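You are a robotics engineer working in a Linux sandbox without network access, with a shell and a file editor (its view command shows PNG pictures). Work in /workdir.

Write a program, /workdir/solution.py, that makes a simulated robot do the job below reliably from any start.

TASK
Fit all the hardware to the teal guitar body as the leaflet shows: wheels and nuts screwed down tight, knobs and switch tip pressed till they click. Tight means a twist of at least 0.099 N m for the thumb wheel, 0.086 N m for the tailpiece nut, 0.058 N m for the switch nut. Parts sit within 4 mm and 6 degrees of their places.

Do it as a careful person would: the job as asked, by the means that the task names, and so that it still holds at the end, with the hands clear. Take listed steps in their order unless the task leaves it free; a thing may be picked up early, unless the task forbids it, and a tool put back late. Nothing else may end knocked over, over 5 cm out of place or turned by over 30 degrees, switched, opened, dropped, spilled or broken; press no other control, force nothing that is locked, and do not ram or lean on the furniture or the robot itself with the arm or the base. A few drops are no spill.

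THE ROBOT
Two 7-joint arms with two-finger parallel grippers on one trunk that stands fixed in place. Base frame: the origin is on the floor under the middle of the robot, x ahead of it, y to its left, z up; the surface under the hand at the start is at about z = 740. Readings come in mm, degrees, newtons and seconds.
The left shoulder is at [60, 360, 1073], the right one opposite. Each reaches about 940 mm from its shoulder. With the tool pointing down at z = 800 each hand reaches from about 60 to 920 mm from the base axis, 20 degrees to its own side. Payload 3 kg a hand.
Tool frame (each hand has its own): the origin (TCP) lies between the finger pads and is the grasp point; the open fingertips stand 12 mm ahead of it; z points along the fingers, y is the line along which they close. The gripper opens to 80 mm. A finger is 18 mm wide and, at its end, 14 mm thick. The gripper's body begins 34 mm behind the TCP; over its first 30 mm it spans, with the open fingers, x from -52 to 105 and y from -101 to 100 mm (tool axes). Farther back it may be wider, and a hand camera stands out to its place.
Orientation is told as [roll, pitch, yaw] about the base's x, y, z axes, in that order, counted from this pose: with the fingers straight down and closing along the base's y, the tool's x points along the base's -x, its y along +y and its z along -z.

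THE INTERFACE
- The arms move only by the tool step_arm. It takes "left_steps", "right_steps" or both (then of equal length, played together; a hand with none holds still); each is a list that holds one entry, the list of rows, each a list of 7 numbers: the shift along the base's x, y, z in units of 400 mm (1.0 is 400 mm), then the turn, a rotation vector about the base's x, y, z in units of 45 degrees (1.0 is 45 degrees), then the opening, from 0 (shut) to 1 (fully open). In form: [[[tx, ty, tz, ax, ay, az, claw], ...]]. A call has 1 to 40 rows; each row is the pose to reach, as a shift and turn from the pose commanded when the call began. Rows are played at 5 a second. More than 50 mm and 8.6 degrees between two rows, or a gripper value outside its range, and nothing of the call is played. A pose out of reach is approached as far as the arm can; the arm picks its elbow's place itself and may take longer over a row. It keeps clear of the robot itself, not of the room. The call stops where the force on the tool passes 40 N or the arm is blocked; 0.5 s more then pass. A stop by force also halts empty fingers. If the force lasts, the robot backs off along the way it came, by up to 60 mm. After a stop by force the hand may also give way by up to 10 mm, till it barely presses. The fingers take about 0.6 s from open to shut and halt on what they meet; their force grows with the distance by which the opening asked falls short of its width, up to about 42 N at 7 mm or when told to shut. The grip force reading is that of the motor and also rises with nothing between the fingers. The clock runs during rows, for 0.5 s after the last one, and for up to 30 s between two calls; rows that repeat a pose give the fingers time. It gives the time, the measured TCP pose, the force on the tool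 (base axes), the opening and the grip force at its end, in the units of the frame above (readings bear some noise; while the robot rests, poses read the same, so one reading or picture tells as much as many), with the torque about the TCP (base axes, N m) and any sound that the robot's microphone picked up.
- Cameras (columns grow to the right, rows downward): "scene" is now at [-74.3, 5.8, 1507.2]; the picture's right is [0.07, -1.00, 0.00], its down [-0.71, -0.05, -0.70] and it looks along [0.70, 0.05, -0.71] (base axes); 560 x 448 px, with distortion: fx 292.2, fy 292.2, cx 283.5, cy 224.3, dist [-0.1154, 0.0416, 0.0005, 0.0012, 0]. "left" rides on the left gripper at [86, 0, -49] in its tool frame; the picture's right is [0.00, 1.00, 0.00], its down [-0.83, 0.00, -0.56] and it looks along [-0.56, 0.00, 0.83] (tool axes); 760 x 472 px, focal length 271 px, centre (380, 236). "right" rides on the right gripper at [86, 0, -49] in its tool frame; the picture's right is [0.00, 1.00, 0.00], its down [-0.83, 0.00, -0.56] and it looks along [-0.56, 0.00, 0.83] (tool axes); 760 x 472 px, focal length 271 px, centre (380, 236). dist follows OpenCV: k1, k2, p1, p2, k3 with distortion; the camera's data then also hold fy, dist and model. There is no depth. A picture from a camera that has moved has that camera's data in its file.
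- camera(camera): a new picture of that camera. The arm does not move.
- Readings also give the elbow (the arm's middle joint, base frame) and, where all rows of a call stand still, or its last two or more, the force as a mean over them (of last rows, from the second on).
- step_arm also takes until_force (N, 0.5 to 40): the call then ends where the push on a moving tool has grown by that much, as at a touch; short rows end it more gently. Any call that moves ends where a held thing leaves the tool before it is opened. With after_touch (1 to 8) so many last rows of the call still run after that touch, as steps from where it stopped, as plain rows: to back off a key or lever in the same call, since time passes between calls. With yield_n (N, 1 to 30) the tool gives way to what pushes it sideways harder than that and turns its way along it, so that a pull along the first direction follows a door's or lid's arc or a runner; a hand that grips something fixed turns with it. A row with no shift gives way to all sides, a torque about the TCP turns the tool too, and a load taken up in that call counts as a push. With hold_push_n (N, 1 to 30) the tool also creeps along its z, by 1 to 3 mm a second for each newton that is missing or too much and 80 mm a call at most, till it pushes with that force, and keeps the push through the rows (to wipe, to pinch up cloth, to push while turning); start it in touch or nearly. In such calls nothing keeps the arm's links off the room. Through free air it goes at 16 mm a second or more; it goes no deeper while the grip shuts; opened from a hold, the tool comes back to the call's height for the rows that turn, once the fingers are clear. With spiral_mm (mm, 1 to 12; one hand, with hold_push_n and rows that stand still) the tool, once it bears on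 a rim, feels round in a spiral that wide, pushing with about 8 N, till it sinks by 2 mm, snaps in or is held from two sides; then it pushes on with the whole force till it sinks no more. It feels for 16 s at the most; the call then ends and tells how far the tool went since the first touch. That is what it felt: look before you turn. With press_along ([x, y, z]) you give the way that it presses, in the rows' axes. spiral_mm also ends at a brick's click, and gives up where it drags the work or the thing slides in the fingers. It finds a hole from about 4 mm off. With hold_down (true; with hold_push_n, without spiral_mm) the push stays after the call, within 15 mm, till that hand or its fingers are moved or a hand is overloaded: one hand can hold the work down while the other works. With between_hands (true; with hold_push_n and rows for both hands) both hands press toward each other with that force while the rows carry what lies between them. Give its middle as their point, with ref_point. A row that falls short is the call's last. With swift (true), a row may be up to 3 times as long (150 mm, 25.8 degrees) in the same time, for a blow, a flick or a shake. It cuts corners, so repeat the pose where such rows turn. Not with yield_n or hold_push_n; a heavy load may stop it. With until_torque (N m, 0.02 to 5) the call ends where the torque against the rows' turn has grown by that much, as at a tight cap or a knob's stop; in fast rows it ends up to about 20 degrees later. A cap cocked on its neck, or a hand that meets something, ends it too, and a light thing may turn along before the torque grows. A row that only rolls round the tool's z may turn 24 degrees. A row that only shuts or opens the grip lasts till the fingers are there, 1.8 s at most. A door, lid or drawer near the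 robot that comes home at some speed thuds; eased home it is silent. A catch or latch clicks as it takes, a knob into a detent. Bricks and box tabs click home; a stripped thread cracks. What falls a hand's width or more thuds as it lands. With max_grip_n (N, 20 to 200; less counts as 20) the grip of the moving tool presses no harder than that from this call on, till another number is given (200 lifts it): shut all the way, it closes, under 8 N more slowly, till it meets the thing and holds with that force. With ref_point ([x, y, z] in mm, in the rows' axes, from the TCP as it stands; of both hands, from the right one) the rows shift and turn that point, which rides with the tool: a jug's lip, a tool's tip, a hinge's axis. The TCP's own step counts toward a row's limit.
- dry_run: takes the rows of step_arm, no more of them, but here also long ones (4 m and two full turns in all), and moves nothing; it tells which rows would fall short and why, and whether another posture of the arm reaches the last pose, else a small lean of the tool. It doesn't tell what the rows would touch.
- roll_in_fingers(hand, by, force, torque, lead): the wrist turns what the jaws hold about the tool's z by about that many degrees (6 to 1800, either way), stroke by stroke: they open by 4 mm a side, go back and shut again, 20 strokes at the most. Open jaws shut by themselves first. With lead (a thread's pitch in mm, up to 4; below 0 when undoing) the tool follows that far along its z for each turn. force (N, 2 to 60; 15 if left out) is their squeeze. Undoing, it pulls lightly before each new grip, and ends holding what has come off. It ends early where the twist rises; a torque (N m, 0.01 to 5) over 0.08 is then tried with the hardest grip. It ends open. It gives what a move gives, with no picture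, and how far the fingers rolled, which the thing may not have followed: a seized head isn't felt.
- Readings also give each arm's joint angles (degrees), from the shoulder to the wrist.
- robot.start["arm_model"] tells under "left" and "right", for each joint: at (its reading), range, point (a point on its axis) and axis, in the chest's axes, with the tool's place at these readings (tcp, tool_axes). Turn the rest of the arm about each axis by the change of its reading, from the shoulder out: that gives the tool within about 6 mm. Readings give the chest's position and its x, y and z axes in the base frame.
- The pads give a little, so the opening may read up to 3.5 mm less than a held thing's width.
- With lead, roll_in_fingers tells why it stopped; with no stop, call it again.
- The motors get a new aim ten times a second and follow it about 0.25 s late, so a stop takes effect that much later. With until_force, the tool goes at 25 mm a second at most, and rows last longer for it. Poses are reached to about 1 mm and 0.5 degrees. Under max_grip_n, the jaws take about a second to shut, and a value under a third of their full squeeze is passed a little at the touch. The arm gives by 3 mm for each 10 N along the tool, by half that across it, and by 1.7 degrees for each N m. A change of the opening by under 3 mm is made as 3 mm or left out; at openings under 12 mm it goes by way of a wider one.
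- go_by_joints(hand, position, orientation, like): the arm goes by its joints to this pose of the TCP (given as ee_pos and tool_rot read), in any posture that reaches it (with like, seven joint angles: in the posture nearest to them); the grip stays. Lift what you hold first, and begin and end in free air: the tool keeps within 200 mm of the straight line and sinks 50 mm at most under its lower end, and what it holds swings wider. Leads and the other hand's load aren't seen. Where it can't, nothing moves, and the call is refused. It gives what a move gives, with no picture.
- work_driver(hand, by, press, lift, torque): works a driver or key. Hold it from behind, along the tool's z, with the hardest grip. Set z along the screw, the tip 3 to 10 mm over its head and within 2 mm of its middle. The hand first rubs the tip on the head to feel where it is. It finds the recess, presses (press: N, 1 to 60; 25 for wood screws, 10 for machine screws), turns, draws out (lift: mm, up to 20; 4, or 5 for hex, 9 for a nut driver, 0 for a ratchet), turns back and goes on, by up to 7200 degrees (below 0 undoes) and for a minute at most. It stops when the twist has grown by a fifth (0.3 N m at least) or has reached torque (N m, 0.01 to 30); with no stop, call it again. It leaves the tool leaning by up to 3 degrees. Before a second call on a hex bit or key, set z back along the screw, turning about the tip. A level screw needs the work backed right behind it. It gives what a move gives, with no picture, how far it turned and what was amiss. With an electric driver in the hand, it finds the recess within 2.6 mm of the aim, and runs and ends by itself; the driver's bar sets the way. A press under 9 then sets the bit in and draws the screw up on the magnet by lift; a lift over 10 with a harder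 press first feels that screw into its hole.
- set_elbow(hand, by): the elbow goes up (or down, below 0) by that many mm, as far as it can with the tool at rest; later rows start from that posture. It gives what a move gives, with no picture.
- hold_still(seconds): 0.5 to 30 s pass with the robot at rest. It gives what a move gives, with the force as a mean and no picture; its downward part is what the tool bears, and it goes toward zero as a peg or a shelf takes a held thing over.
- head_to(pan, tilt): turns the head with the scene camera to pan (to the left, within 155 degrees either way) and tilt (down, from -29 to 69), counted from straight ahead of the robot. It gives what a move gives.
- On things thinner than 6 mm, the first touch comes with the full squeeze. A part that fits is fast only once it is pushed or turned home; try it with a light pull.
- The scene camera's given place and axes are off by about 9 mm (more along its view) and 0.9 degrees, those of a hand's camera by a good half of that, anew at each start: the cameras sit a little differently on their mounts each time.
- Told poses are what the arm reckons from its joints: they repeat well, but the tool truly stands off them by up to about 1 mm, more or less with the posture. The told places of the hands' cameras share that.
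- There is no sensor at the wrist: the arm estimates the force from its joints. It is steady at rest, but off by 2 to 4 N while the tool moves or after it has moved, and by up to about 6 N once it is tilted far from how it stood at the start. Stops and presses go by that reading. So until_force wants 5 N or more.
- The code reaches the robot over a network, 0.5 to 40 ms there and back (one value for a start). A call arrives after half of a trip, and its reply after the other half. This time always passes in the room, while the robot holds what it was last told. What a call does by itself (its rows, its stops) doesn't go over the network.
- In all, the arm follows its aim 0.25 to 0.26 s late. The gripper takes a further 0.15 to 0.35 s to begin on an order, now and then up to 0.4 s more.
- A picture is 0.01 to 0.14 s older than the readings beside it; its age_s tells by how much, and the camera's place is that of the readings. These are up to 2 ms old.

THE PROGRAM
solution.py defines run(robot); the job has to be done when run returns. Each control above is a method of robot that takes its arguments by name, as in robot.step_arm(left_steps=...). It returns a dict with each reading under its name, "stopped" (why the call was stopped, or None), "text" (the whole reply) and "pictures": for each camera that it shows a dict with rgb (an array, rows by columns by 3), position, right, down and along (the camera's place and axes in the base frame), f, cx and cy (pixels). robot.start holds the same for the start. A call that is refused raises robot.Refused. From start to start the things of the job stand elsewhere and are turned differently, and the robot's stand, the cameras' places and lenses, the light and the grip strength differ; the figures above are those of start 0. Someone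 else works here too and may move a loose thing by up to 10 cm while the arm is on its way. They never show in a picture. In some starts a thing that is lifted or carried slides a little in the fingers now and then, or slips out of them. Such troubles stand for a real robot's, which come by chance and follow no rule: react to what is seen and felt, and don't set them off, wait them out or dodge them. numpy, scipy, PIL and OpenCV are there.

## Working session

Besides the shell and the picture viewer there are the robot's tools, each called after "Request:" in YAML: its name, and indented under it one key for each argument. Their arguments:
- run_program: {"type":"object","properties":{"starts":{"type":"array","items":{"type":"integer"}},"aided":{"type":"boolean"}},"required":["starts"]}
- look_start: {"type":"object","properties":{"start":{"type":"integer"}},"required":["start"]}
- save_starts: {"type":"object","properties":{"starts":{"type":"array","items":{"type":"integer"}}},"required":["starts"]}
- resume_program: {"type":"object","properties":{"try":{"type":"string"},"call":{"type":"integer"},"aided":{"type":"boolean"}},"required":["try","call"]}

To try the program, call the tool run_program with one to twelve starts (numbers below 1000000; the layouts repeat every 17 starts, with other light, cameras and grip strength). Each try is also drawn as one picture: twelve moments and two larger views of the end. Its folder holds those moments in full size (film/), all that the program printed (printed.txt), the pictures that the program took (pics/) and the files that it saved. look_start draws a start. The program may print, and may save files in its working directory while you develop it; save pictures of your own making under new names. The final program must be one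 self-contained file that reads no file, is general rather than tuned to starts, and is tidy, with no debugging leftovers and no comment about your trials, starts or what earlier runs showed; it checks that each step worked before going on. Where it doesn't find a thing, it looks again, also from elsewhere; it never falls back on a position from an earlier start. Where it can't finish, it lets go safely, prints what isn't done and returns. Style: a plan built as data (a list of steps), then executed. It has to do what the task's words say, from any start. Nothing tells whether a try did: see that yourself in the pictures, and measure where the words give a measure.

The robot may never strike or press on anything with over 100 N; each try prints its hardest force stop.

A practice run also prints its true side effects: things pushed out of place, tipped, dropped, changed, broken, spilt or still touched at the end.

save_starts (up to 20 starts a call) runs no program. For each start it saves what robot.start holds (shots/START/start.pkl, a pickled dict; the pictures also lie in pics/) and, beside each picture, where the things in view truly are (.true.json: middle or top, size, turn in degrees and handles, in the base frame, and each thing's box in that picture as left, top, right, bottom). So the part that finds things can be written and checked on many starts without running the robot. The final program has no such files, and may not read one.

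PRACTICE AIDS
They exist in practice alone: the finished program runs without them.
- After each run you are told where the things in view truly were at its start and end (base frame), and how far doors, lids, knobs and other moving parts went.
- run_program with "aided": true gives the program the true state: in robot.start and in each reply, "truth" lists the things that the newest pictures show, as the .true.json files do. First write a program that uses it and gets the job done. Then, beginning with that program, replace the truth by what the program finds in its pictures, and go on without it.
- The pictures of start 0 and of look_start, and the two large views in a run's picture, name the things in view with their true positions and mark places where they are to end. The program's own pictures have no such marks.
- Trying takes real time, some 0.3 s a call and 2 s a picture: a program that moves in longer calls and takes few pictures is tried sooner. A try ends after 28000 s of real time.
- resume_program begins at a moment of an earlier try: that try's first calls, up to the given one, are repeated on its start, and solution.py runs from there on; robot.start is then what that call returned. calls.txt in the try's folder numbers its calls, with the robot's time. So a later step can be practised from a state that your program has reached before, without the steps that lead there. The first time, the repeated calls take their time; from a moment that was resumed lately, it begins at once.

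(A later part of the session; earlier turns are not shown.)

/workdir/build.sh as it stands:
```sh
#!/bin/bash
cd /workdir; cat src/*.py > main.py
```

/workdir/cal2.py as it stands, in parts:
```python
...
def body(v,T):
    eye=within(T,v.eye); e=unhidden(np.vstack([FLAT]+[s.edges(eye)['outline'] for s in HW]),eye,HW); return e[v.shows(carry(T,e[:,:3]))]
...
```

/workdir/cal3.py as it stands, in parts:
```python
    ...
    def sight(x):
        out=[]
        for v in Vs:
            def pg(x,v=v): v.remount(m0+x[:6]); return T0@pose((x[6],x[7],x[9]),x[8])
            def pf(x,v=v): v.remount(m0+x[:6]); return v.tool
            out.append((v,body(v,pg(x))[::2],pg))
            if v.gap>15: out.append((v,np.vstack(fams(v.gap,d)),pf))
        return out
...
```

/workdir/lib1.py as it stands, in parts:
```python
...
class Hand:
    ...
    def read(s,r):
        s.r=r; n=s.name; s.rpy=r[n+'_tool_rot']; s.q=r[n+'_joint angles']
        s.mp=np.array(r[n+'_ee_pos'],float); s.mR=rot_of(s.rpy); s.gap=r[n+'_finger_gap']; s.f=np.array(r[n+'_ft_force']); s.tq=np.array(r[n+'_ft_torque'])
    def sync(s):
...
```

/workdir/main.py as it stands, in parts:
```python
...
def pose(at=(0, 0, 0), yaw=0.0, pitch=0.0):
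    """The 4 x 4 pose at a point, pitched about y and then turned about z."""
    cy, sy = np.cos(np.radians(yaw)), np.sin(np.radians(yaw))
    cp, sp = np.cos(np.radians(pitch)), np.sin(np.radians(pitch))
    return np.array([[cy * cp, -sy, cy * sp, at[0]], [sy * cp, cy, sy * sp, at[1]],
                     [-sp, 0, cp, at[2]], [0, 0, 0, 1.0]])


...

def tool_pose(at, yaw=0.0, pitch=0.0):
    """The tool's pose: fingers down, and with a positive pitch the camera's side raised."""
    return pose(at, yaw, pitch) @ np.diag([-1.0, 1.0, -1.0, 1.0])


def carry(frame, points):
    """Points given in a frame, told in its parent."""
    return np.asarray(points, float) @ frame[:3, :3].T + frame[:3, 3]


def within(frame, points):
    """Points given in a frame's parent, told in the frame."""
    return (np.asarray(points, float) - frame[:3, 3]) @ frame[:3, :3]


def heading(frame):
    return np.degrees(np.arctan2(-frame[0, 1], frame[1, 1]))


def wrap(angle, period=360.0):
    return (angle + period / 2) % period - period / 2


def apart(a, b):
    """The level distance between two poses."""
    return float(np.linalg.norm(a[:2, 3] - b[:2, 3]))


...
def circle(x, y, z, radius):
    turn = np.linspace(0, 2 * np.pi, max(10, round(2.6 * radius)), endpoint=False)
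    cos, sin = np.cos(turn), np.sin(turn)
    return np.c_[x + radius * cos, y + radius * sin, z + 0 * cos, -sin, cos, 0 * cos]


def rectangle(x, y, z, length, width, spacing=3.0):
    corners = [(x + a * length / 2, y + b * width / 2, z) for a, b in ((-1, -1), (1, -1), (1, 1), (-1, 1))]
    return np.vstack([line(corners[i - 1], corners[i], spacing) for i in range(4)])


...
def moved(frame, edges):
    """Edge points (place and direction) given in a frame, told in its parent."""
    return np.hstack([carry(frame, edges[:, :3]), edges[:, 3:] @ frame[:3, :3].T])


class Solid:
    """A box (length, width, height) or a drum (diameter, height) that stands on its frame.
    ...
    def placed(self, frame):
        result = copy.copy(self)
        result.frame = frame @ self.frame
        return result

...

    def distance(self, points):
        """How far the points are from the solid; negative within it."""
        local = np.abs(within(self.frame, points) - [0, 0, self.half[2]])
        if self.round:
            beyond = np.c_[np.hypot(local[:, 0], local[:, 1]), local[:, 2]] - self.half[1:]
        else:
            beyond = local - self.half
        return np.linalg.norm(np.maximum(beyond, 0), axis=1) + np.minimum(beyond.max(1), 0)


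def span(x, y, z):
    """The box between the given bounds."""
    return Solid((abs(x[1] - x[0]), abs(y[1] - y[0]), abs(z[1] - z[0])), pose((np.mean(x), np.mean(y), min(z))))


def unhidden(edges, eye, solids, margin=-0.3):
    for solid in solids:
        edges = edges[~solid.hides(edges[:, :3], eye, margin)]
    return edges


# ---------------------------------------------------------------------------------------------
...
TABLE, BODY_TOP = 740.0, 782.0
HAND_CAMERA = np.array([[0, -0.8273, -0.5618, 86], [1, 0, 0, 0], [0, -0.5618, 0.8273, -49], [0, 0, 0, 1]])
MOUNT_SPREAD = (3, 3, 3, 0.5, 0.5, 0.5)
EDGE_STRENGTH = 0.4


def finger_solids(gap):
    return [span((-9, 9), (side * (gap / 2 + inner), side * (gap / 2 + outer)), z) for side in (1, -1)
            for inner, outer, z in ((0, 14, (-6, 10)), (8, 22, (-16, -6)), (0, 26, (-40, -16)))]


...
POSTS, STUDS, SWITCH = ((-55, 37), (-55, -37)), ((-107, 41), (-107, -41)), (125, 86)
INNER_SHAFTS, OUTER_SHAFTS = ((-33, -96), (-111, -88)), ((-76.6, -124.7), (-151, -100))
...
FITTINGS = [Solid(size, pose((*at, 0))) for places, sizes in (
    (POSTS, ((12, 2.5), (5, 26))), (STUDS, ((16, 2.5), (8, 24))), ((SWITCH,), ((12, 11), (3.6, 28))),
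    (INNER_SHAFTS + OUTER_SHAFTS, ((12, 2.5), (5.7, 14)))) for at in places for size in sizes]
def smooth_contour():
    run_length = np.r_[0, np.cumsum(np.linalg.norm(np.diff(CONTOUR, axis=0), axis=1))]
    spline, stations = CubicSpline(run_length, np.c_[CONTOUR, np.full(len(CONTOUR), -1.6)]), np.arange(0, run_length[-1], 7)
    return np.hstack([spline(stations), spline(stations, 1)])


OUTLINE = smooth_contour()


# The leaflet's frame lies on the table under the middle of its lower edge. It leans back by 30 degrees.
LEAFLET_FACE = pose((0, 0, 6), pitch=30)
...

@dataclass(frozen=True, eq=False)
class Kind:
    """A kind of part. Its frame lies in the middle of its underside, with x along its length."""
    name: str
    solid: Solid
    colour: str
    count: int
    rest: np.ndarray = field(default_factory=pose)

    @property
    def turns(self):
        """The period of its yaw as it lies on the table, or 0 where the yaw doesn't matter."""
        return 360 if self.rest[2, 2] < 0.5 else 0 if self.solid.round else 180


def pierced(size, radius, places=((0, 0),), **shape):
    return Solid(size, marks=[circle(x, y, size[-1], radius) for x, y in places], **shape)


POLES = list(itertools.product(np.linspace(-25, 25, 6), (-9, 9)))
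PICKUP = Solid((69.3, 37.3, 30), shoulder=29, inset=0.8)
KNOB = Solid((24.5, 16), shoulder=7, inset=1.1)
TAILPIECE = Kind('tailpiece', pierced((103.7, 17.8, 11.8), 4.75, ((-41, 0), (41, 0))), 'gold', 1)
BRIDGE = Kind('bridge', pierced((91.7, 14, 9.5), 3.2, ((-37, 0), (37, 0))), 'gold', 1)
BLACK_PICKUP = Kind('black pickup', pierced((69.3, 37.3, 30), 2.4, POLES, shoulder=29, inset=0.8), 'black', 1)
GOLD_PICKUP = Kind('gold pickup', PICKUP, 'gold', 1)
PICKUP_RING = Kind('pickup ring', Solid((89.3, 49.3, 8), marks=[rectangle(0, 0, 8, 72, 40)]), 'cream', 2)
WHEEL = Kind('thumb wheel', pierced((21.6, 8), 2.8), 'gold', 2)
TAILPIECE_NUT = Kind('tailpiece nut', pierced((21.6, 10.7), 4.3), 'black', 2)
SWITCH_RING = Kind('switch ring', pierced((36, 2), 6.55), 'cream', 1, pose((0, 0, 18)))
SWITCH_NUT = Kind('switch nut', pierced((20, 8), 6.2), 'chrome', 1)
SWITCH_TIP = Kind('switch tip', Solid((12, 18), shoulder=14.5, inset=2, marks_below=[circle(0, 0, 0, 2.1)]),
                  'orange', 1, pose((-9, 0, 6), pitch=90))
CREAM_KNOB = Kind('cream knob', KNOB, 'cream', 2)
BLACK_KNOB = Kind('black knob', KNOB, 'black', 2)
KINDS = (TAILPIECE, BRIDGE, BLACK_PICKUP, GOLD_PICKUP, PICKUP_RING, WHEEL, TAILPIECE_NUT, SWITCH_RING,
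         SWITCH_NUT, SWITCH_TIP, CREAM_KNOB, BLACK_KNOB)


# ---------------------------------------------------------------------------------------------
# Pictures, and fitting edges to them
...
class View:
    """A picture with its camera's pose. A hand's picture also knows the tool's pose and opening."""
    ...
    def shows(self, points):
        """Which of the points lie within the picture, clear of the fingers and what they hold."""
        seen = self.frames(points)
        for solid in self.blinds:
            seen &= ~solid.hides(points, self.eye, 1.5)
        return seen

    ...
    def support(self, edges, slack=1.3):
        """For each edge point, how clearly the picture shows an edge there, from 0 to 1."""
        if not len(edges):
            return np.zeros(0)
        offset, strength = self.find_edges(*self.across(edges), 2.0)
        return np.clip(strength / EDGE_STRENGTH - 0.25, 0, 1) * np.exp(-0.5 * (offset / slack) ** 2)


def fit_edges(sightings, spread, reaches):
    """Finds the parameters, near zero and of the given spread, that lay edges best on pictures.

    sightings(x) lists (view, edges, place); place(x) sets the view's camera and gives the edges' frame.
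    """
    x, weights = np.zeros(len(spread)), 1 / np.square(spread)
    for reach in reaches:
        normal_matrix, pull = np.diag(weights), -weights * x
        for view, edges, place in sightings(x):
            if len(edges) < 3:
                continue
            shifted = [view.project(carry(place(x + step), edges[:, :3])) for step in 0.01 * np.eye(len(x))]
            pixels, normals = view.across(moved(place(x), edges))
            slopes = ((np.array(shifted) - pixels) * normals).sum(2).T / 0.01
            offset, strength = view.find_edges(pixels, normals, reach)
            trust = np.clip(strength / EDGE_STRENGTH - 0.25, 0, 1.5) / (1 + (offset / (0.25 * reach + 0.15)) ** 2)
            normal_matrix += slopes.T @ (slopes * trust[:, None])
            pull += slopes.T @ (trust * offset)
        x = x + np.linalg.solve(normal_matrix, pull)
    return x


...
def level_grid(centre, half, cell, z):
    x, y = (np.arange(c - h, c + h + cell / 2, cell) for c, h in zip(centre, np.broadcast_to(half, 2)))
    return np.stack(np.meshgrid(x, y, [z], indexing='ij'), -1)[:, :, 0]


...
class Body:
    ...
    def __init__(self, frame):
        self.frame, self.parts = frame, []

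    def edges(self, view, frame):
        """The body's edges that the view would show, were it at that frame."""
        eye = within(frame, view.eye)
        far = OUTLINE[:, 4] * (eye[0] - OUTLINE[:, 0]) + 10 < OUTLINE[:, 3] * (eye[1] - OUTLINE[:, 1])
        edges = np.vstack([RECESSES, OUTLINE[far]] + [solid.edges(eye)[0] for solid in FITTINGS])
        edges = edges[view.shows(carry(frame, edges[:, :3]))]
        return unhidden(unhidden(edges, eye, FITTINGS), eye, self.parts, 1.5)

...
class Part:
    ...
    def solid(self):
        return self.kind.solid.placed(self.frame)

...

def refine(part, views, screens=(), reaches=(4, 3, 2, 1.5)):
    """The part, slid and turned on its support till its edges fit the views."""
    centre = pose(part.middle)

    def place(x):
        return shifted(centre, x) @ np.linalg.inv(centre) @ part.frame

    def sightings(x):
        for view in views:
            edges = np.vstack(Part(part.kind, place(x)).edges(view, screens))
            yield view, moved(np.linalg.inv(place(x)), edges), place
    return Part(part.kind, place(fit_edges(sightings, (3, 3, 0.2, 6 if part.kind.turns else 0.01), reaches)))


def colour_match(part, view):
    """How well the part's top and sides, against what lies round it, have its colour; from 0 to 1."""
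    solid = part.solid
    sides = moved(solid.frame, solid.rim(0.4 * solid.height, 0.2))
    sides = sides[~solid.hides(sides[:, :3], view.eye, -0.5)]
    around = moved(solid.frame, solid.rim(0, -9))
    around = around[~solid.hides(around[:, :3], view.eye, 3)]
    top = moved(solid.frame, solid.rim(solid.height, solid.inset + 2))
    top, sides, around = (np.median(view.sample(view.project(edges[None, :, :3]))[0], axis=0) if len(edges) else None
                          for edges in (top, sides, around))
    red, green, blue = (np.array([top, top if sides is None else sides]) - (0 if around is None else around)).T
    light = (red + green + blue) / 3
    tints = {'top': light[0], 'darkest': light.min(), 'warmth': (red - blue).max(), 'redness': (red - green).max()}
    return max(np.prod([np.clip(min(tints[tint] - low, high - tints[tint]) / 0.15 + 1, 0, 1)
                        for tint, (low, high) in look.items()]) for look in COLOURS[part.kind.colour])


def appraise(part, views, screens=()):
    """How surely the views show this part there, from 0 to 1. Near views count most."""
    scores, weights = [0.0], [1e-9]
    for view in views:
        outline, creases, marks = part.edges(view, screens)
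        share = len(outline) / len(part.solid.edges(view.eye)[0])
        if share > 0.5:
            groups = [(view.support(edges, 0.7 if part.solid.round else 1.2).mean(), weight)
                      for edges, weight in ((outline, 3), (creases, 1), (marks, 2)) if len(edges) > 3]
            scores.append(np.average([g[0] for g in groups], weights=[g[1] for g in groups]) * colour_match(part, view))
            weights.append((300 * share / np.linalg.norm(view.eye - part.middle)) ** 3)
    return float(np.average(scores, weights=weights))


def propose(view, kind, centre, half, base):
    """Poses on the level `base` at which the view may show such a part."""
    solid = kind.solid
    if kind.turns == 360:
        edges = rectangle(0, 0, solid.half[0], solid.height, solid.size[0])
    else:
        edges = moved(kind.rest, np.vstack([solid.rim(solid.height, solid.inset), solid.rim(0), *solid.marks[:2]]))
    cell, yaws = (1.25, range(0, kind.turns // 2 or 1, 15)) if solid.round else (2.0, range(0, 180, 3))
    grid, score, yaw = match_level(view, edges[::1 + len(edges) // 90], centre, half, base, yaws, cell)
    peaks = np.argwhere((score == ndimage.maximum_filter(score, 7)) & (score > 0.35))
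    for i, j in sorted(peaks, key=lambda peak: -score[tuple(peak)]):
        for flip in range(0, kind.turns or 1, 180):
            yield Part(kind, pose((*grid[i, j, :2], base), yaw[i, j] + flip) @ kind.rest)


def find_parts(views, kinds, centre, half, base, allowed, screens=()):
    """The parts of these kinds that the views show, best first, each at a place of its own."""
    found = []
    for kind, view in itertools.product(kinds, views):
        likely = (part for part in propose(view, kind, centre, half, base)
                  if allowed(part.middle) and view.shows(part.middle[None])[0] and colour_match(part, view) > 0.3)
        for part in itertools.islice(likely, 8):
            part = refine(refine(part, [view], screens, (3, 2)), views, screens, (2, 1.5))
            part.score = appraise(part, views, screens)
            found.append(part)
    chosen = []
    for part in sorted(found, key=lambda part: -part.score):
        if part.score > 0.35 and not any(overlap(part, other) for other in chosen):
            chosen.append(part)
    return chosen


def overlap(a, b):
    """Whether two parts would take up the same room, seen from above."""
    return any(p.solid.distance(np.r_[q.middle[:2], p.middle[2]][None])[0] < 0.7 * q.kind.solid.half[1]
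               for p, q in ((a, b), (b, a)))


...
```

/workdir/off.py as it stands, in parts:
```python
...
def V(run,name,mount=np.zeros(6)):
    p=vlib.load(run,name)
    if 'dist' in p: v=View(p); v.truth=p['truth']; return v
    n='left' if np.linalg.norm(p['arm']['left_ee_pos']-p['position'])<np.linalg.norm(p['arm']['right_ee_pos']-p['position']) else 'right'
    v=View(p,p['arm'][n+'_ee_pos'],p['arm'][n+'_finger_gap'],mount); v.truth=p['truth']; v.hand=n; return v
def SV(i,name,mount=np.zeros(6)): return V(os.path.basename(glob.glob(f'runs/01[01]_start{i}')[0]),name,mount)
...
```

View /workdir/v/s1.png

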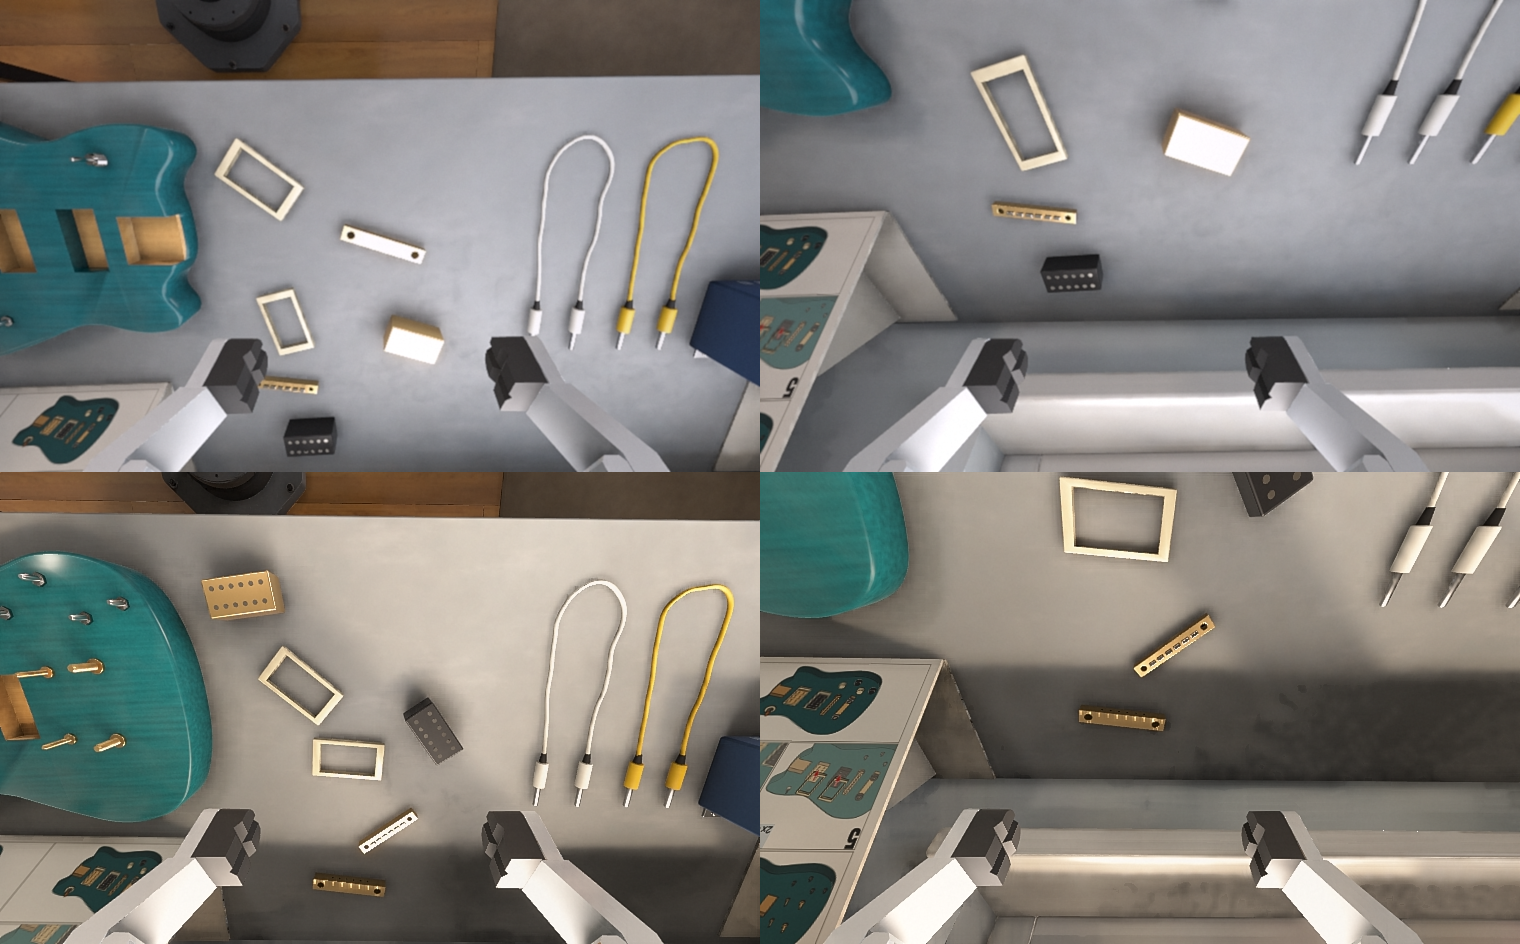

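```bash
cd /workdir; python - <<'E'
import re
def sub(path, old, new, count=1):
    s=open(path).read(); assert old in s, (path, old); open(path,'w').write(s.replace(old,new,count))
sub('src/10_geometry.py','''def tool_pose(at, yaw=0.0, pitch=0.0):
    """The tool's pose: fingers down, and with a positive pitch the camera's side raised."""
    return pose(at, yaw, pitch) @ np.diag([-1.0, 1.0, -1.0, 1.0])
''','''def tool_pose(aim):
    """The tool's pose at an aim (x, y, z, yaw, pitch). A positive pitch raises the camera's side."""
    return pose(aim[:3], *aim[3:]) * (-1, 1, -1, 1)


def aim_of(tool):
    return np.r_[tool[:3, 3], heading(tool), np.degrees(np.arctan2(tool[2, 0], -tool[2, 2]))]


def between(aims, stride, swing):
    """The stations after the first aim, at most a stride and a swing apart, along straight legs."""
    stations = []
    for a, b in zip(aims, aims[1:]):
        count = int(max(np.linalg.norm((b - a)[:3]) / stride, np.linalg.norm((b - a)[3:]) / swing)) + 1
        stations += list(np.linspace(a, b, count + 1)[1:])
    return stations
''')
sub('src/10_geometry.py','''def apart(a, b):
    """The level distance between two poses."""
    return float(np.linalg.norm(a[:2, 3] - b[:2, 3]))
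''','''def apart(a, b):
    """The level distance between two points."""
    return float(np.hypot(a[0] - b[0], a[1] - b[1]))
''')
sub('src/10_geometry.py','''    def distance(self, points):
        """How far the points are from the solid; negative within it."""
        local = np.abs(within(self.frame, points) - [0, 0, self.half[2]])
        if self.round:
            beyond = np.c_[np.hypot(local[:, 0], local[:, 1]), local[:, 2]] - self.half[1:]
        else:
            beyond = local - self.half
        return np.linalg.norm(np.maximum(beyond, 0), axis=1) + np.minimum(beyond.max(1), 0)
''','''    def distance(self, points):
        """How far the points are from the solid; negative within it."""
        local = np.abs(within(self.frame, points) - [0, 0, self.half[2]])
        if self.round:
            return outside_by(np.c_[np.hypot(local[:, 0], local[:, 1]), local[:, 2]] - self.half[1:])
        return outside_by(local - self.half)

    def surface(self, spacing):
        """Points spread over its faces."""
        axes = [np.linspace(-half, half, int(2 * half / spacing) + 2) for half in self.half]
        points = np.stack(np.meshgrid(*axes), -1).reshape(-1, 3)
        points = points[np.isclose(np.abs(points), self.half).any(1)]
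        if self.round:
            points[:, :2] *= (np.abs(points[:, :2]).max(1) / (np.hypot(*points[:, :2].T) + 1e-9))[:, None]
        return carry(self.frame, points + (0, 0, self.half[2]))


def outside_by(beyond):
    """The signed distances of points that lie by these amounts beyond faces at right angles."""
    return np.linalg.norm(np.maximum(beyond, 0), axis=1) + np.minimum(beyond.max(1), 0)
''')
sub('src/20_model.py','''def finger_solids(gap):
    return [span((-9, 9), (side * (gap / 2 + inner), side * (gap / 2 + outer)), z) for side in (1, -1)
            for inner, outer, z in ((0, 14, (-6, 10)), (8, 22, (-16, -6)), (0, 26, (-40, -16)))]
''','''FINGERTIP, FINGER_WIDTH = 12.2, 18.0
PALM = [span((-31, 31), (-101, 101), (-104, -37)), span((-52, -25), (-18, 18), (-88, -45)),
        span((31, 90), (-14, 14), (-85, -55)), span((-15, 15), (-15, 15), (-28, 1)).placed(HAND_CAMERA),
        Solid((110, 31), pose((0, 0, -135))), Solid((176, 125), pose((0, 0, -260)))]


def finger_solids(gap, tip=10.0):
    return [span((-9, 9), (side * (gap / 2 + inner), side * (gap / 2 + outer)), z) for side in (1, -1)
            for inner, outer, z in ((0, 14, (-6, tip)), (8, 22, (-16, -6)), (0, 26, (-40, -16)))]


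@functools.lru_cache(maxsize=None)
def hand_points(gap):
    """Points spread over the hand, in the tool's frame."""
    return np.vstack([solid.surface(6) for solid in finger_solids(gap, FINGERTIP)]
                     + [solid.surface(max(10, solid.size[0] / 6)) for solid in PALM])


def fingers_below(pitch):
    """How far the fingers reach below the TCP."""
    return FINGERTIP * np.cos(np.radians(pitch)) + FINGER_WIDTH / 2 * abs(np.sin(np.radians(pitch)))
''')
sub('src/20_model.py','EDGE_STRENGTH = 0.4\n\n\n','EDGE_STRENGTH = 0.4\n')
sub('src/20_model.py','''OUTLINE = smooth_contour()

''','''OUTLINE = smooth_contour()
OFF_OUTLINE = np.array([[-cv2.pointPolygonTest(OUTLINE[:, :2].astype(np.float32), (x, y), True)
                         for y in range(-300, 301, 4)] for x in range(-300, 301, 4)])
''')
s=open('src/20_model.py').read()
a=s.index('@dataclass(frozen=True, eq=False)\nclass Kind')
s=s[:a]+'''@dataclass(frozen=True, eq=False)
class Kind:
    """A kind of part. Its frame lies in the middle of its underside, with x along its length.

    `hold` is the TCP's height over what it lies on, `rest` the way it lies, and `stand` the
    height of the stand that it may lie on.
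    """
    name: str
    solid: Solid
    colour: str
    hold: float = 13.0
    rest: np.ndarray = field(default_factory=pose)
    stand: float = 0.0

    @property
    def lies(self):
        return self.rest[2, 2] < 0.5

    @property
    def turns(self):
        """The period of its yaw as it lies on the table, or 0 where the yaw doesn't matter."""
        return 360 if self.lies else 0 if self.solid.round else 180


def pierced(size, radius, places=((0, 0),), **shape):
    return Solid(size, marks=[circle(x, y, size[-1], radius) for x, y in places], **shape)


POLES = list(itertools.product(np.linspace(-25, 25, 6), (-9, 9)))
KNOB = Solid((24.5, 16), shoulder=7, inset=1.1)
TAILPIECE = Kind('tailpiece', pierced((103.7, 17.8, 11.8), 4.75, ((-41, 0), (41, 0))), 'gold')
BRIDGE = Kind('bridge', pierced((91.7, 14, 9.5), 3.2, ((-37, 0), (37, 0))), 'gold')
BLACK_PICKUP = Kind('black pickup', pierced((69.3, 37.3, 30), 2.4, POLES, shoulder=29, inset=0.8), 'black', 31)
GOLD_PICKUP = Kind('gold pickup', Solid((69.3, 37.3, 30), shoulder=29, inset=0.8), 'gold', 31)
PICKUP_RING = Kind('pickup ring', Solid((89.3, 49.3, 8), marks=[rectangle(0, 0, 8, 72, 40)]), 'cream')
WHEEL = Kind('thumb wheel', pierced((21.6, 8), 2.8), 'gold')
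TAILPIECE_NUT = Kind('tailpiece nut', pierced((21.6, 10.7), 4.3), 'black')
SWITCH_RING = Kind('switch ring', pierced((36, 2), 6.55), 'cream', 8, stand=18)
SWITCH_NUT = Kind('switch nut', pierced((20, 8), 6.2), 'chrome')
SWITCH_TIP = Kind('switch tip', Solid((12, 18), shoulder=14.5, inset=2, marks_below=[circle(0, 0, 0, 2.1)]),
                  'orange', rest=pose((-9, 0, 6), pitch=90))
CREAM_KNOB = Kind('cream knob', KNOB, 'cream', 16)
BLACK_KNOB = Kind('black knob', KNOB, 'black', 16)
KINDS = (TAILPIECE, BRIDGE, BLACK_PICKUP, GOLD_PICKUP, PICKUP_RING, WHEEL, TAILPIECE_NUT, SWITCH_RING,
         SWITCH_NUT, SWITCH_TIP, CREAM_KNOB, BLACK_KNOB)


@dataclass(frozen=True, eq=False)
class Step:
    """Puts a part at its place on the body, and screws or presses it home if that is asked.

    The heights are of the part's underside over the body's top: where it meets what it goes
    over or into (`entry`), where it comes to rest by itself (`start`) and where it is home (`seat`).
    """
    kind: Kind
    place: tuple
    entry: float
    start: float
    seat: float
    finish: str = 'rest'
    lead: float = 0.0
    tight: float = 0.0

    def frame(self, height, yaw=90.0):
        return pose((*self.place, height), yaw)


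PLAN = [
    Step(TAILPIECE, (-107, 0), 24, 3, 3),
    *(Step(WHEEL, post, 26, 8, 2.5, 'screw', lead=0.8, tight=0.099) for post in POSTS),
    Step(BRIDGE, (-55, 0), 26, 10.5, 10.5),
    *(Step(TAILPIECE_NUT, stud, 24, 22.5, 15, 'screw', lead=1.25, tight=0.086) for stud in STUDS),
    Step(BLACK_PICKUP, (0, 0), 0, -16, -16),
    Step(GOLD_PICKUP, (82, 0), 0, -16, -16),
    Step(PICKUP_RING, (0, 0), 14, 0, 0),
    Step(PICKUP_RING, (82, 0), 14, 0, 0),
    Step(SWITCH_RING, SWITCH, 11, 0, 0),
    Step(SWITCH_NUT, SWITCH, 11, 8, 2, 'screw', lead=0.8, tight=0.058),
    Step(SWITCH_TIP, SWITCH, 28, 18, 16, 'press'),
    *(Step(CREAM_KNOB, shaft, 15, 4.5, 3, 'press') for shaft in INNER_SHAFTS),
    *(Step(BLACK_KNOB, shaft, 15, 4.5, 3, 'press') for shaft in OUTER_SHAFTS)]


'''
open('src/20_model.py','w').write(s)

sub('src/40_find.py','''        self.frame, self.parts = frame, []

''','''        self.frame, self.parts = frame, {}

    @property
    def solids(self):
        """What stands on its top."""
        return [solid.placed(self.frame) for solid in (*FITTINGS, *self.parts.values())]

    def off_outline(self, points):
        """How far the points lie outside its outline, seen from above."""
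        cells = (within(self.frame, points)[:, :2] + 300) / 4
        return ndimage.map_coordinates(OFF_OUTLINE, cells.T, order=1, mode='nearest')

''')
sub('src/40_find.py','eye, self.parts, 1.5)','eye, self.parts.values(), 1.5)')

s=open('src/45_parts.py').read()
s=s.replace('@dataclass\nclass Part','@dataclass(eq=False)\nclass Part')
a=s.index('def refine('); b=s.index('def colour_match')
s=s[:a]+'''def refine(part, views, screens=(), reaches=(4, 3, 2, 1.5), spread=None):
    """The part, shifted, turned and pitched about its middle till its edges fit the views.

    Unless a spread is given for those five, it only slides and turns on its support.
    """
    centre = pose(part.middle, heading(part.frame))

    def place(x):
        return centre @ pose(x[:3], *x[3:]) @ np.linalg.inv(centre) @ part.frame

    def sightings(x):
        for view in views:
            edges = np.vstack(Part(part.kind, place(x)).edges(view, screens))
            yield view, moved(np.linalg.inv(place(x)), edges), place
    spread = spread or (3, 3, 0.2, 6 if part.kind.turns else 0.01, 0.01)
    return Part(part.kind, place(fit_edges(sightings, spread, reaches)))


'''+s[b:]
a=s.index('def appraise('); b=s.index('def propose')
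s=s[:a]+'''def shape_match(part, view, screens=()):
    """How well the view shows the part's edges, from 0 to 1, and what share of its outline is in sight."""
    outline, creases, marks = part.edges(view, screens)
    groups = [(view.support(edges, 0.7 if part.solid.round else 1.2).mean(), weight)
              for edges, weight in ((outline, 3), (creases, 1), (marks, 2)) if len(edges) > 3]
    match = sum(support * weight for support, weight in groups) / max(1, sum(weight for _, weight in groups))
    return match, len(outline) / len(part.solid.edges(view.eye)[0])


def appraise(part, views, screens=()):
    """The part with its score: how surely the views show it there. Near views count most."""
    scores, weights = [0.0], [1e-9]
    for view in views:
        match, share = shape_match(part, view, screens)
        if share > 0.5:
            scores.append(match * colour_match(part, view))
            weights.append((300 * share / np.linalg.norm(view.eye - part.middle)) ** 3)
    return replace(part, score=float(np.average(scores, weights=weights)))


'''+s[b:]
a=s.index('def find_parts('); b=s.index('def overlap')
s=s[:a]+'''def find_parts(views, kinds, centre, half, base, allowed, screens=()):
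    """The parts of these kinds that the views may show on the level `base`, or on their stands."""
    for kind, view in itertools.product(kinds, views):
        for level in {base, base + kind.stand}:
            likely = (part for part in propose(view, kind, centre, half, level) if allowed(part.middle)
                      and view.shows(part.middle[None])[0] and colour_match(part, view) > 0.3)
            for part in itertools.islice(likely, 8):
                yield appraise(refine(refine(part, [view], screens, (3, 2)), views, screens, (2, 1.5)), views, screens)


def likeliest(parts):
    """The parts that are likely enough, best first, each at a place of its own."""
    chosen = []
    for part in sorted(parts, key=lambda part: -part.score):
        if part.score > 0.35 and not any(overlap(part, other) for other in chosen):
            chosen.append(part)
    return chosen


'''+s[b:]
open('src/45_parts.py','w').write(s)
E
cat > src/50_arm.py <<'E'
# ---------------------------------------------------------------------------------------------
# The arms
# ---------------------------------------------------------------------------------------------

FULL_GRIP, LIGHT_GRIP = 200, 20
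TOUCH = 7.0


class Trouble(Exception):
    """Something didn't go as it should."""


class Arm:
    """One arm. `held` is the part in its fingers, in the tool's frame."""

    def __init__(self, robot, side):
        self.robot, self.side, self.sign = robot, side, 1 if side == 'left' else -1
        self.shoulder = np.array([60, 360 * self.sign, 1073])
        self.wrist_range = np.array([-164, 164]) - 45 * self.sign
        self.rest = np.array([330.0, 560 * self.sign, 1000, 0, 0])
        self.mount, self.held, self.clicked = np.zeros(6), None, False
        self.read(robot.start)
        self.opening = self.gap

    def read(self, reply):
        at, angles, joints, force, torque, self.gap = (reply[f'{self.side}_{name}'] for name in (
            'ee_pos', 'tool_rot', 'joint angles', 'ft_force', 'ft_torque', 'finger_gap'))
        self.tool = pose(at)
        self.tool[:3, :3] = Rotation.from_euler('xyz', angles, degrees=True).as_matrix() * (-1, 1, -1)
        wound = self.bearing(at) + self.sign * joints[6]
        self.aim = np.r_[at, wound + wrap(angles[2] - wound), angles[1]]
        self.push, self.twist = force[2], torque[2]
        self.clicked |= any(row.startswith('heard') and ('snap' in row or 'click' in row)
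                            for row in reply['text'].splitlines())

    def bearing(self, point):
        return np.degrees(np.arctan2(point[1] - self.shoulder[1], point[0] - self.shoulder[0]))

    def wind(self, aim):
        """The aim, with its yaw counted as the wrist has to wind for it."""
        middle = self.bearing(aim) + self.wrist_range.mean()
        return np.r_[aim[:3], middle + wrap(aim[3] - middle), aim[4]]

    def reaches(self, aim, spare=1.0):
        """Whether the aim lies within the arm's reach and the wrist's range, with something to spare."""
        tool = tool_pose(aim)
        wrist = carry(tool, (0, 0, -210))
        along = (wrist - self.shoulder) @ tool[:3, 2]
        stretch = np.hypot(along, np.linalg.norm(wrist - self.shoulder - along * tool[:3, 2]) - 88)
        wound = aim[3] - self.bearing(wrist) - self.wrist_range.mean()
        return 214 + 10 * spare < stretch < 718 - 10 * spare and abs(wound) < 158 - 20 * spare

    def rows(self, stations):
        return [[*(aim[:3] - self.aim[:3]) / 400,
                 *Rotation.from_matrix(tool_pose(aim)[:3, :3] @ self.tool[:3, :3].T).as_rotvec(degrees=True) / 45]
                for aim in stations]

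    def steps(self, rows):
        return {f'{self.side}_steps': [[[*map(float, row), float(np.clip(self.opening / 80, 0, 1))] for row in rows]]}

    def can_follow(self, aims):
        rows = self.rows(between([self.aim, *aims], 150, 45))
        return len(rows) <= 40 and 'fall short' not in self.robot.dry_run(**self.steps(rows))['text']

    def play(self, rows, **options):
        """Plays the rows, and tells whether they ran to their end."""
        try:
            reply = self.robot.step_arm(**self.steps(rows), **options)
        except self.robot.Refused as refusal:
            raise Trouble(f'a move was refused: {refusal}') from refusal
        self.read(reply)
        if self.held and not self.grips(self.held):
            raise Trouble(f'the {self.held.kind.name} is no longer between the fingers')
        return not reply['stopped']

    def grips(self, part):
        """Whether the fingers' gap suits the part, given in the tool's frame."""
        width = part.kind.solid.size[0 if abs(part.frame[1, 0]) > 0.7 else -2]
        return width - 4 < self.gap < width + (3 if part.solid.round else 25)

    def go(self, *aims, stride=35.0, swing=8.0, **options):
        """Moves through the aims, and tells whether it did so without a stop."""
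        stations = between([self.aim, *aims], stride, swing)
        return all(self.play(self.rows(stations[first:first + 40]), **options) for first in range(0, len(stations), 40))

    def move(self, *aims, **options):
        """Moves through the aims in free air, and makes sure that it has arrived."""
        if not self.go(*aims, **options):
            raise Trouble(f'the {self.side} hand was stopped on its way')
        if np.abs(self.aim - aims[-1]).max() > 8:
            raise Trouble(f'the {self.side} hand fell short of its aim')

    def feel_to(self, *aims, stride=5.0):
        """Moves slowly through the aims till it touches something. Tells whether it met nothing."""
        return self.go(*aims, stride=stride, until_force=TOUCH)

    def stay(self, count=1, **options):
        return self.play(np.zeros((count, 6)), **options)

    def open(self, gap):
        self.held, self.opening = None, min(gap, 80.0)
        self.stay(2)

    def close(self, force=FULL_GRIP):
        self.opening = 0.0
        self.stay(3, max_grip_n=force)

    def look(self):
        self.stay()
        return View(self.robot.camera(camera=self.side)['pictures'][self.side], self.aim[:3], self.gap, self.mount)


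def camera_aim(eye, yaw, pitch):
    """The aim that brings the hand's camera to the given point."""
    return np.r_[np.subtract(eye, carry(tool_pose((0, 0, 0, yaw, pitch)), HAND_CAMERA[:3, 3])), yaw, pitch]


def backed(aim, height):
    """The aim, drawn back along the fingers till the TCP is at least at that height."""
    along = tool_pose(aim)[:3, 2]
    return aim + np.r_[along, 0, 0] * max(0.0, height - aim[2]) / along[2]


def lifted(aim, by):
    return aim + (0, 0, by, 0, 0)


E
cat > src/60_bench.py <<'E'
# ---------------------------------------------------------------------------------------------
# What is known of the table, and planning among those things
# ---------------------------------------------------------------------------------------------

CARRY_LEVEL = BODY_TOP + 42
TIP_PITCH = 50


@dataclass(frozen=True)
class Grip:
    """A way to take a part: the tool's yaw from the part's, a skew on top of that, and its pitch."""
    turn: float
    pitch: float = 0.0
    skew: float = 0.0
    along: float = 0.0
    room: float = 7.0

    def aim(self, part):
        floor = BODY_TOP if part.middle[2] > BODY_TOP else TABLE
        lying = part.frame @ np.linalg.inv(part.kind.rest)
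        x, y, base = carry(lying, (self.along, 0, 0))
        lowest = floor + fingers_below(self.pitch) + 0.8
        return np.array([x, y, max(base + part.kind.hold, lowest), heading(lying) + self.turn + self.skew, self.pitch])

    def opening(self, part):
        width, skew = part.solid.size[0 if self.turn % 180 else -2], np.radians(abs(self.skew))
        return min(80, round(width / np.cos(skew) + FINGER_WIDTH * np.tan(skew) + 2 * self.room))

    def held(self, part, aim):
        """The part in the tool's frame, once the fingers have closed at the aim and squared it."""
        kind, lying = part.kind, part.frame @ np.linalg.inv(part.kind.rest)
        frame = np.linalg.inv(tool_pose(aim)) @ pose(lying[:3, 3], aim[3] - (self.turn if kind.turns else 0)) @ kind.rest
        frame[1, 3] = 0
        return Part(kind, frame)


def grips_for(kind, direct):
    """Groups of grips, the plainest first. With a direct one the part can be set in as it is held."""
    turns = range(0, 360, 15 if not kind.turns else 180 if kind.lies or kind.solid.size[0] > 72 else 90)
    if direct:
        ways = [(TIP_PITCH, 0, 0)] if kind.lies else [(pitch, 0, 0) for pitch in (0, 20)]
    else:
        skews, alongs = ((0, 20, 40, 55), (0, 18)) if kind.turns else ((0,), (0,))
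        ways = sorted(itertools.product((0, 20, 30, 38, 46), skews, alongs[:1 if kind.lies else 2]), key=sum)
    for (pitch, skew, along), room in itertools.product(ways, (7, 4)):
        if direct and kind.lies:
            yield [Grip(0, pitch, room=room)]
        else:
            yield [Grip(turn, *way, room) for turn in turns if not (along and turn % 180) for way in
                   set(itertools.product({pitch, -pitch if pitch <= 20 else pitch}, {skew, -skew}, {along, -along}))]


class Bench:
    """The body, the loose parts and the fixed things, and ways for a hand among them."""

    def __init__(self):
        self.body, self.front, self.leaflet = None, None, None
        self.loose, self.fixtures, self.stands = [], [], []

    def furnish(self, front, leaflet, width):
        """Takes note of the wall, the sill and the leaflet, each with a margin round it."""
        self.front = front
        self.leaflet = span((-8, 200), (-width / 2 - 8, width / 2 + 8), (-10, 305)).placed(leaflet @ LEAFLET_FACE)
        self.fixtures = [self.leaflet, span((front + 595, 2000), (-2000, 2000), (0, 2000)),
                         span((front + 532, 2000), (-2000, 2000), (838, 890))]

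    @property
    def screens(self):
        """What may hide a part on the table."""
        return [span((-180, 170), (-120, 115), (TABLE - BODY_TOP, 0)).placed(self.body.frame)]

    def on_table(self, point):
        return (self.front < point[0] < self.front + 590 and abs(point[1] - self.body.frame[1, 3]) < 580
                and self.body.off_outline(point[None])[0] > 4 and self.leaflet.distance(point[None])[0] > -4)

    def on_body(self, point):
        return (self.body.off_outline(point[None])[0] < 0
                and all(solid.distance(point[None])[0] > 4 for solid in self.body.solids))

    def solids(self, without=None):
        loose = [part.solid for part in self.loose if part.score > 0.45 and part is not without]
        return self.fixtures + self.stands + loose + (self.body.solids if self.body else [])

    def clearance(self, aims, opening, held=None, without=None):
        """The least room round the hand and what it holds, at these aims.

        Room over the table's and the body's top counts tenfold, as their heights are well known.
        """
        points = hand_points(round(opening))
        points = np.vstack([points, held.solid.surface(8)]) if held else points
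        points = np.vstack([carry(tool_pose(aim), points) for aim in aims])
        low = points[points[:, 2] < CARRY_LEVEL + 10]
        rooms = [30, 10 * (points[:, 2].min() - TABLE)] + [solid.distance(points).min() for solid in self.fixtures]
        if len(low) and self.body:
            rooms.append(outside_by(np.c_[self.body.off_outline(low), 10 * (low[:, 2] - BODY_TOP)]).min())
            bounds = span(*zip(low.min(0), low.max(0)))
            rooms += [solid.distance(low).min() for solid in self.solids(without)[len(self.fixtures):]
                      if bounds.distance(solid.frame[None, :3, 3])[0] < 30 + max(solid.size)]
        return min(rooms)

    def above(self, aim, held=None):
        """The aim, drawn back till the hand and what it holds pass over everything."""
        points = hand_points(40) if held is None else np.vstack([hand_points(40), held.solid.corners_placed()])
        return backed(aim, aim[2] + CARRY_LEVEL - carry(tool_pose(aim), points)[:, 2].min())

    def approach_room(self, arm, aim, opening, without=None):
        """The room that the open hand has on its way down to the aim; -1 where it doesn't reach."""
        top = self.above(aim)
        if not (arm.reaches(aim) and arm.reaches(top)):
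            return -1
        room = self.clearance([aim], opening, without=without)
        if room < 0:
            return room
        return min(room, self.clearance(between([aim, top], 20, 1), opening, without=without))

    def route(self, arm, goal, opening):
        """Aims that lead the hand from where it is to the goal, clear of everything."""
        start, level = arm.aim, max(arm.aim[2], goal[2])
        need = min(10, *(self.clearance([aim], opening, arm.held) - 1 for aim in (start, goal)))
        depths = (420, 520) if self.front is None else self.front + np.array([300, 220, 140, 60])
        detours = [[np.r_[x, start[1], level, a[3:]], np.r_[x, goal[1], level, b[3:]]]
                   for a, b in ((start, goal), (start, start), (goal, goal)) for x in depths]
        for spare in (0.0, None):
            for detour in [[]] + detours:
                stations = between([start, *detour, goal], 20, 10)
                if ((spare is None or all(arm.reaches(aim, spare) for aim in stations))
                        and all(self.clearance([aim], opening, arm.held) >= need for aim in stations)
                        and arm.can_follow([*detour, goal])):
                    return [*detour, goal]
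        raise Trouble(f'no way is clear for the {arm.side} hand')

    def best_grip(self, arm, part, grips):
        """Of these grips the one with most room that winds the wrist least, or None."""
        def merit(grip):
            aim = arm.wind(grip.aim(part))
            room = self.approach_room(arm, aim, grip.opening(part))
            return -np.inf if room < 2.5 else min(room, grip.room - 0.7) - abs(aim[3] - arm.bearing(aim)) / 150
        merits = [merit(grip) for grip in grips]
        return grips[int(np.argmax(merits))] if np.isfinite(max(merits)) else None

    def seat_aim(self, arm, step, held, yaw, height):
        """The aim that brings the held part to a height over its place, as far as the fingers allow."""
        aim = arm.wind(aim_of(self.body.frame @ step.frame(height, yaw) @ np.linalg.inv(held.frame)))
        return lifted(aim, max(0, self.body.frame[2, 3] + fingers_below(aim[4]) + 0.9 - aim[2]))

    def seat_yaw(self, arm, step, held):
        """The yaw on the body at which that hand sets the held part in best, or None."""
        def merit(yaw):
            aim = self.seat_aim(arm, step, held, yaw, step.start)
            over = self.seat_aim(arm, step, held, yaw, CARRY_LEVEL - BODY_TOP)
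            if not arm.reaches(over):
                return -np.inf
            room = self.approach_room(arm, aim, step.kind.solid.size[-2] + 5)
            view_off = apart(carry(pose(aim[:3], aim[3]), (60, 0, 0)), self.body.frame[:3, 3])
            return -np.inf if room < -0.9 else min(room, 7) - view_off / 60 - abs(aim[3] - arm.bearing(aim)) / 150
        yaws = range(0, 360, 15) if step.kind.solid.round else (90, 270)
        merits = [merit(yaw) for yaw in yaws]
        return yaws[int(np.argmax(merits))] if np.isfinite(max(merits)) else None

    def direct_grip(self, arms, part, step):
        """An arm and a grip that take the part and set it in, or None."""
        for grips, arm in itertools.product(grips_for(part.kind, True), arms):
            for pitch in sorted({grip.pitch for grip in grips}, reverse=True):
                grip = self.best_grip(arm, part, [grip for grip in grips if grip.pitch == pitch])
                if grip and self.seat_yaw(arm, step, grip.held(part, grip.aim(part))) is not None:
                    return arm, grip
        return None

    def put_downs(self, arm, held, near, without=None):
        """Aims at which the hand can put the held part on bare table, nearest first, and the part as it would lie."""
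        kind = held.kind
        spots = level_grid((self.front + 200, self.body.frame[1, 3]), (140, 480), 28, TABLE + 4).reshape(-1, 3)
        room = np.min([self.body.off_outline(spots)] + [solid.distance(spots) for solid in self.solids(without)], axis=0)
        room -= max(kind.solid.size) / 2
        costs = np.linalg.norm(spots[:, :2] - near[:2], axis=1) - 6 * np.minimum(room, 45)
        for spot in spots[[i for i in np.argsort(costs) if room[i] > 12]]:
            for yaw in sorted(range(-180, 180, 30), key=abs):
                part = Part(kind, pose((*spot[:2], TABLE), yaw) @ kind.rest)
                aim = arm.wind(aim_of(part.frame @ np.linalg.inv(held.frame)))
                aim[2] = max(aim[2] + 0.3, TABLE + fingers_below(aim[4]) + 0.8)
                if arm.reaches(aim, 2) and self.approach_room(arm, aim, min(80, kind.solid.size[-2] + 20), without) > 5:
                    yield aim, part

    def fetch(self, arms, part, step):
        """An arm, a grip and an aim to put the part down at, so that it can then be set in; or None."""
        for grips, arm in itertools.product(grips_for(part.kind, False), arms):
            grip = self.best_grip(arm, part, grips)
            if grip is None:
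                continue
            others = copy.copy(self)
            others.loose = [other for other in self.loose if other is not part]
            near = (part.middle + 2 * carry(self.body.frame, (*step.place, 0))) / 3
            put_downs = others.put_downs(arm, grip.held(part, grip.aim(part)), near)
            for aim, staged in itertools.islice(put_downs, 0, 600, 1 if part.kind.turns else 5):
                if others.direct_grip(arms, staged, step):
                    return arm, grip, aim
        return None

    def upright_aims(self, arm, step, height, opening):
        """The longest run of yaws at which the upright hand has room over the step's place, as aims."""
        at = carry(self.body.frame, (*step.place, height))
        aims = [np.r_[at, arm.bearing(at) + wound, 0] for wound in arm.wrist_range.mean() + np.arange(-144, 145, 12)]
        free = [arm.reaches(aim, 0.5) and arm.reaches(self.above(aim), 0.5)
                and self.clearance([aim, lifted(aim, 15)], opening) > 1 for aim in aims]
        runs = [[aim for aim, _ in run] for fits, run in itertools.groupby(zip(aims, free), lambda pair: pair[1]) if fits]
        return max(runs, key=len, default=[])


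E
sed -i 's/held.solid.corners_placed()/held.solid.surface(30)/' src/60_bench.py
./build.sh; python -c "
from main import *
print(len(hand_points(40)))"
```

```text
1880
```

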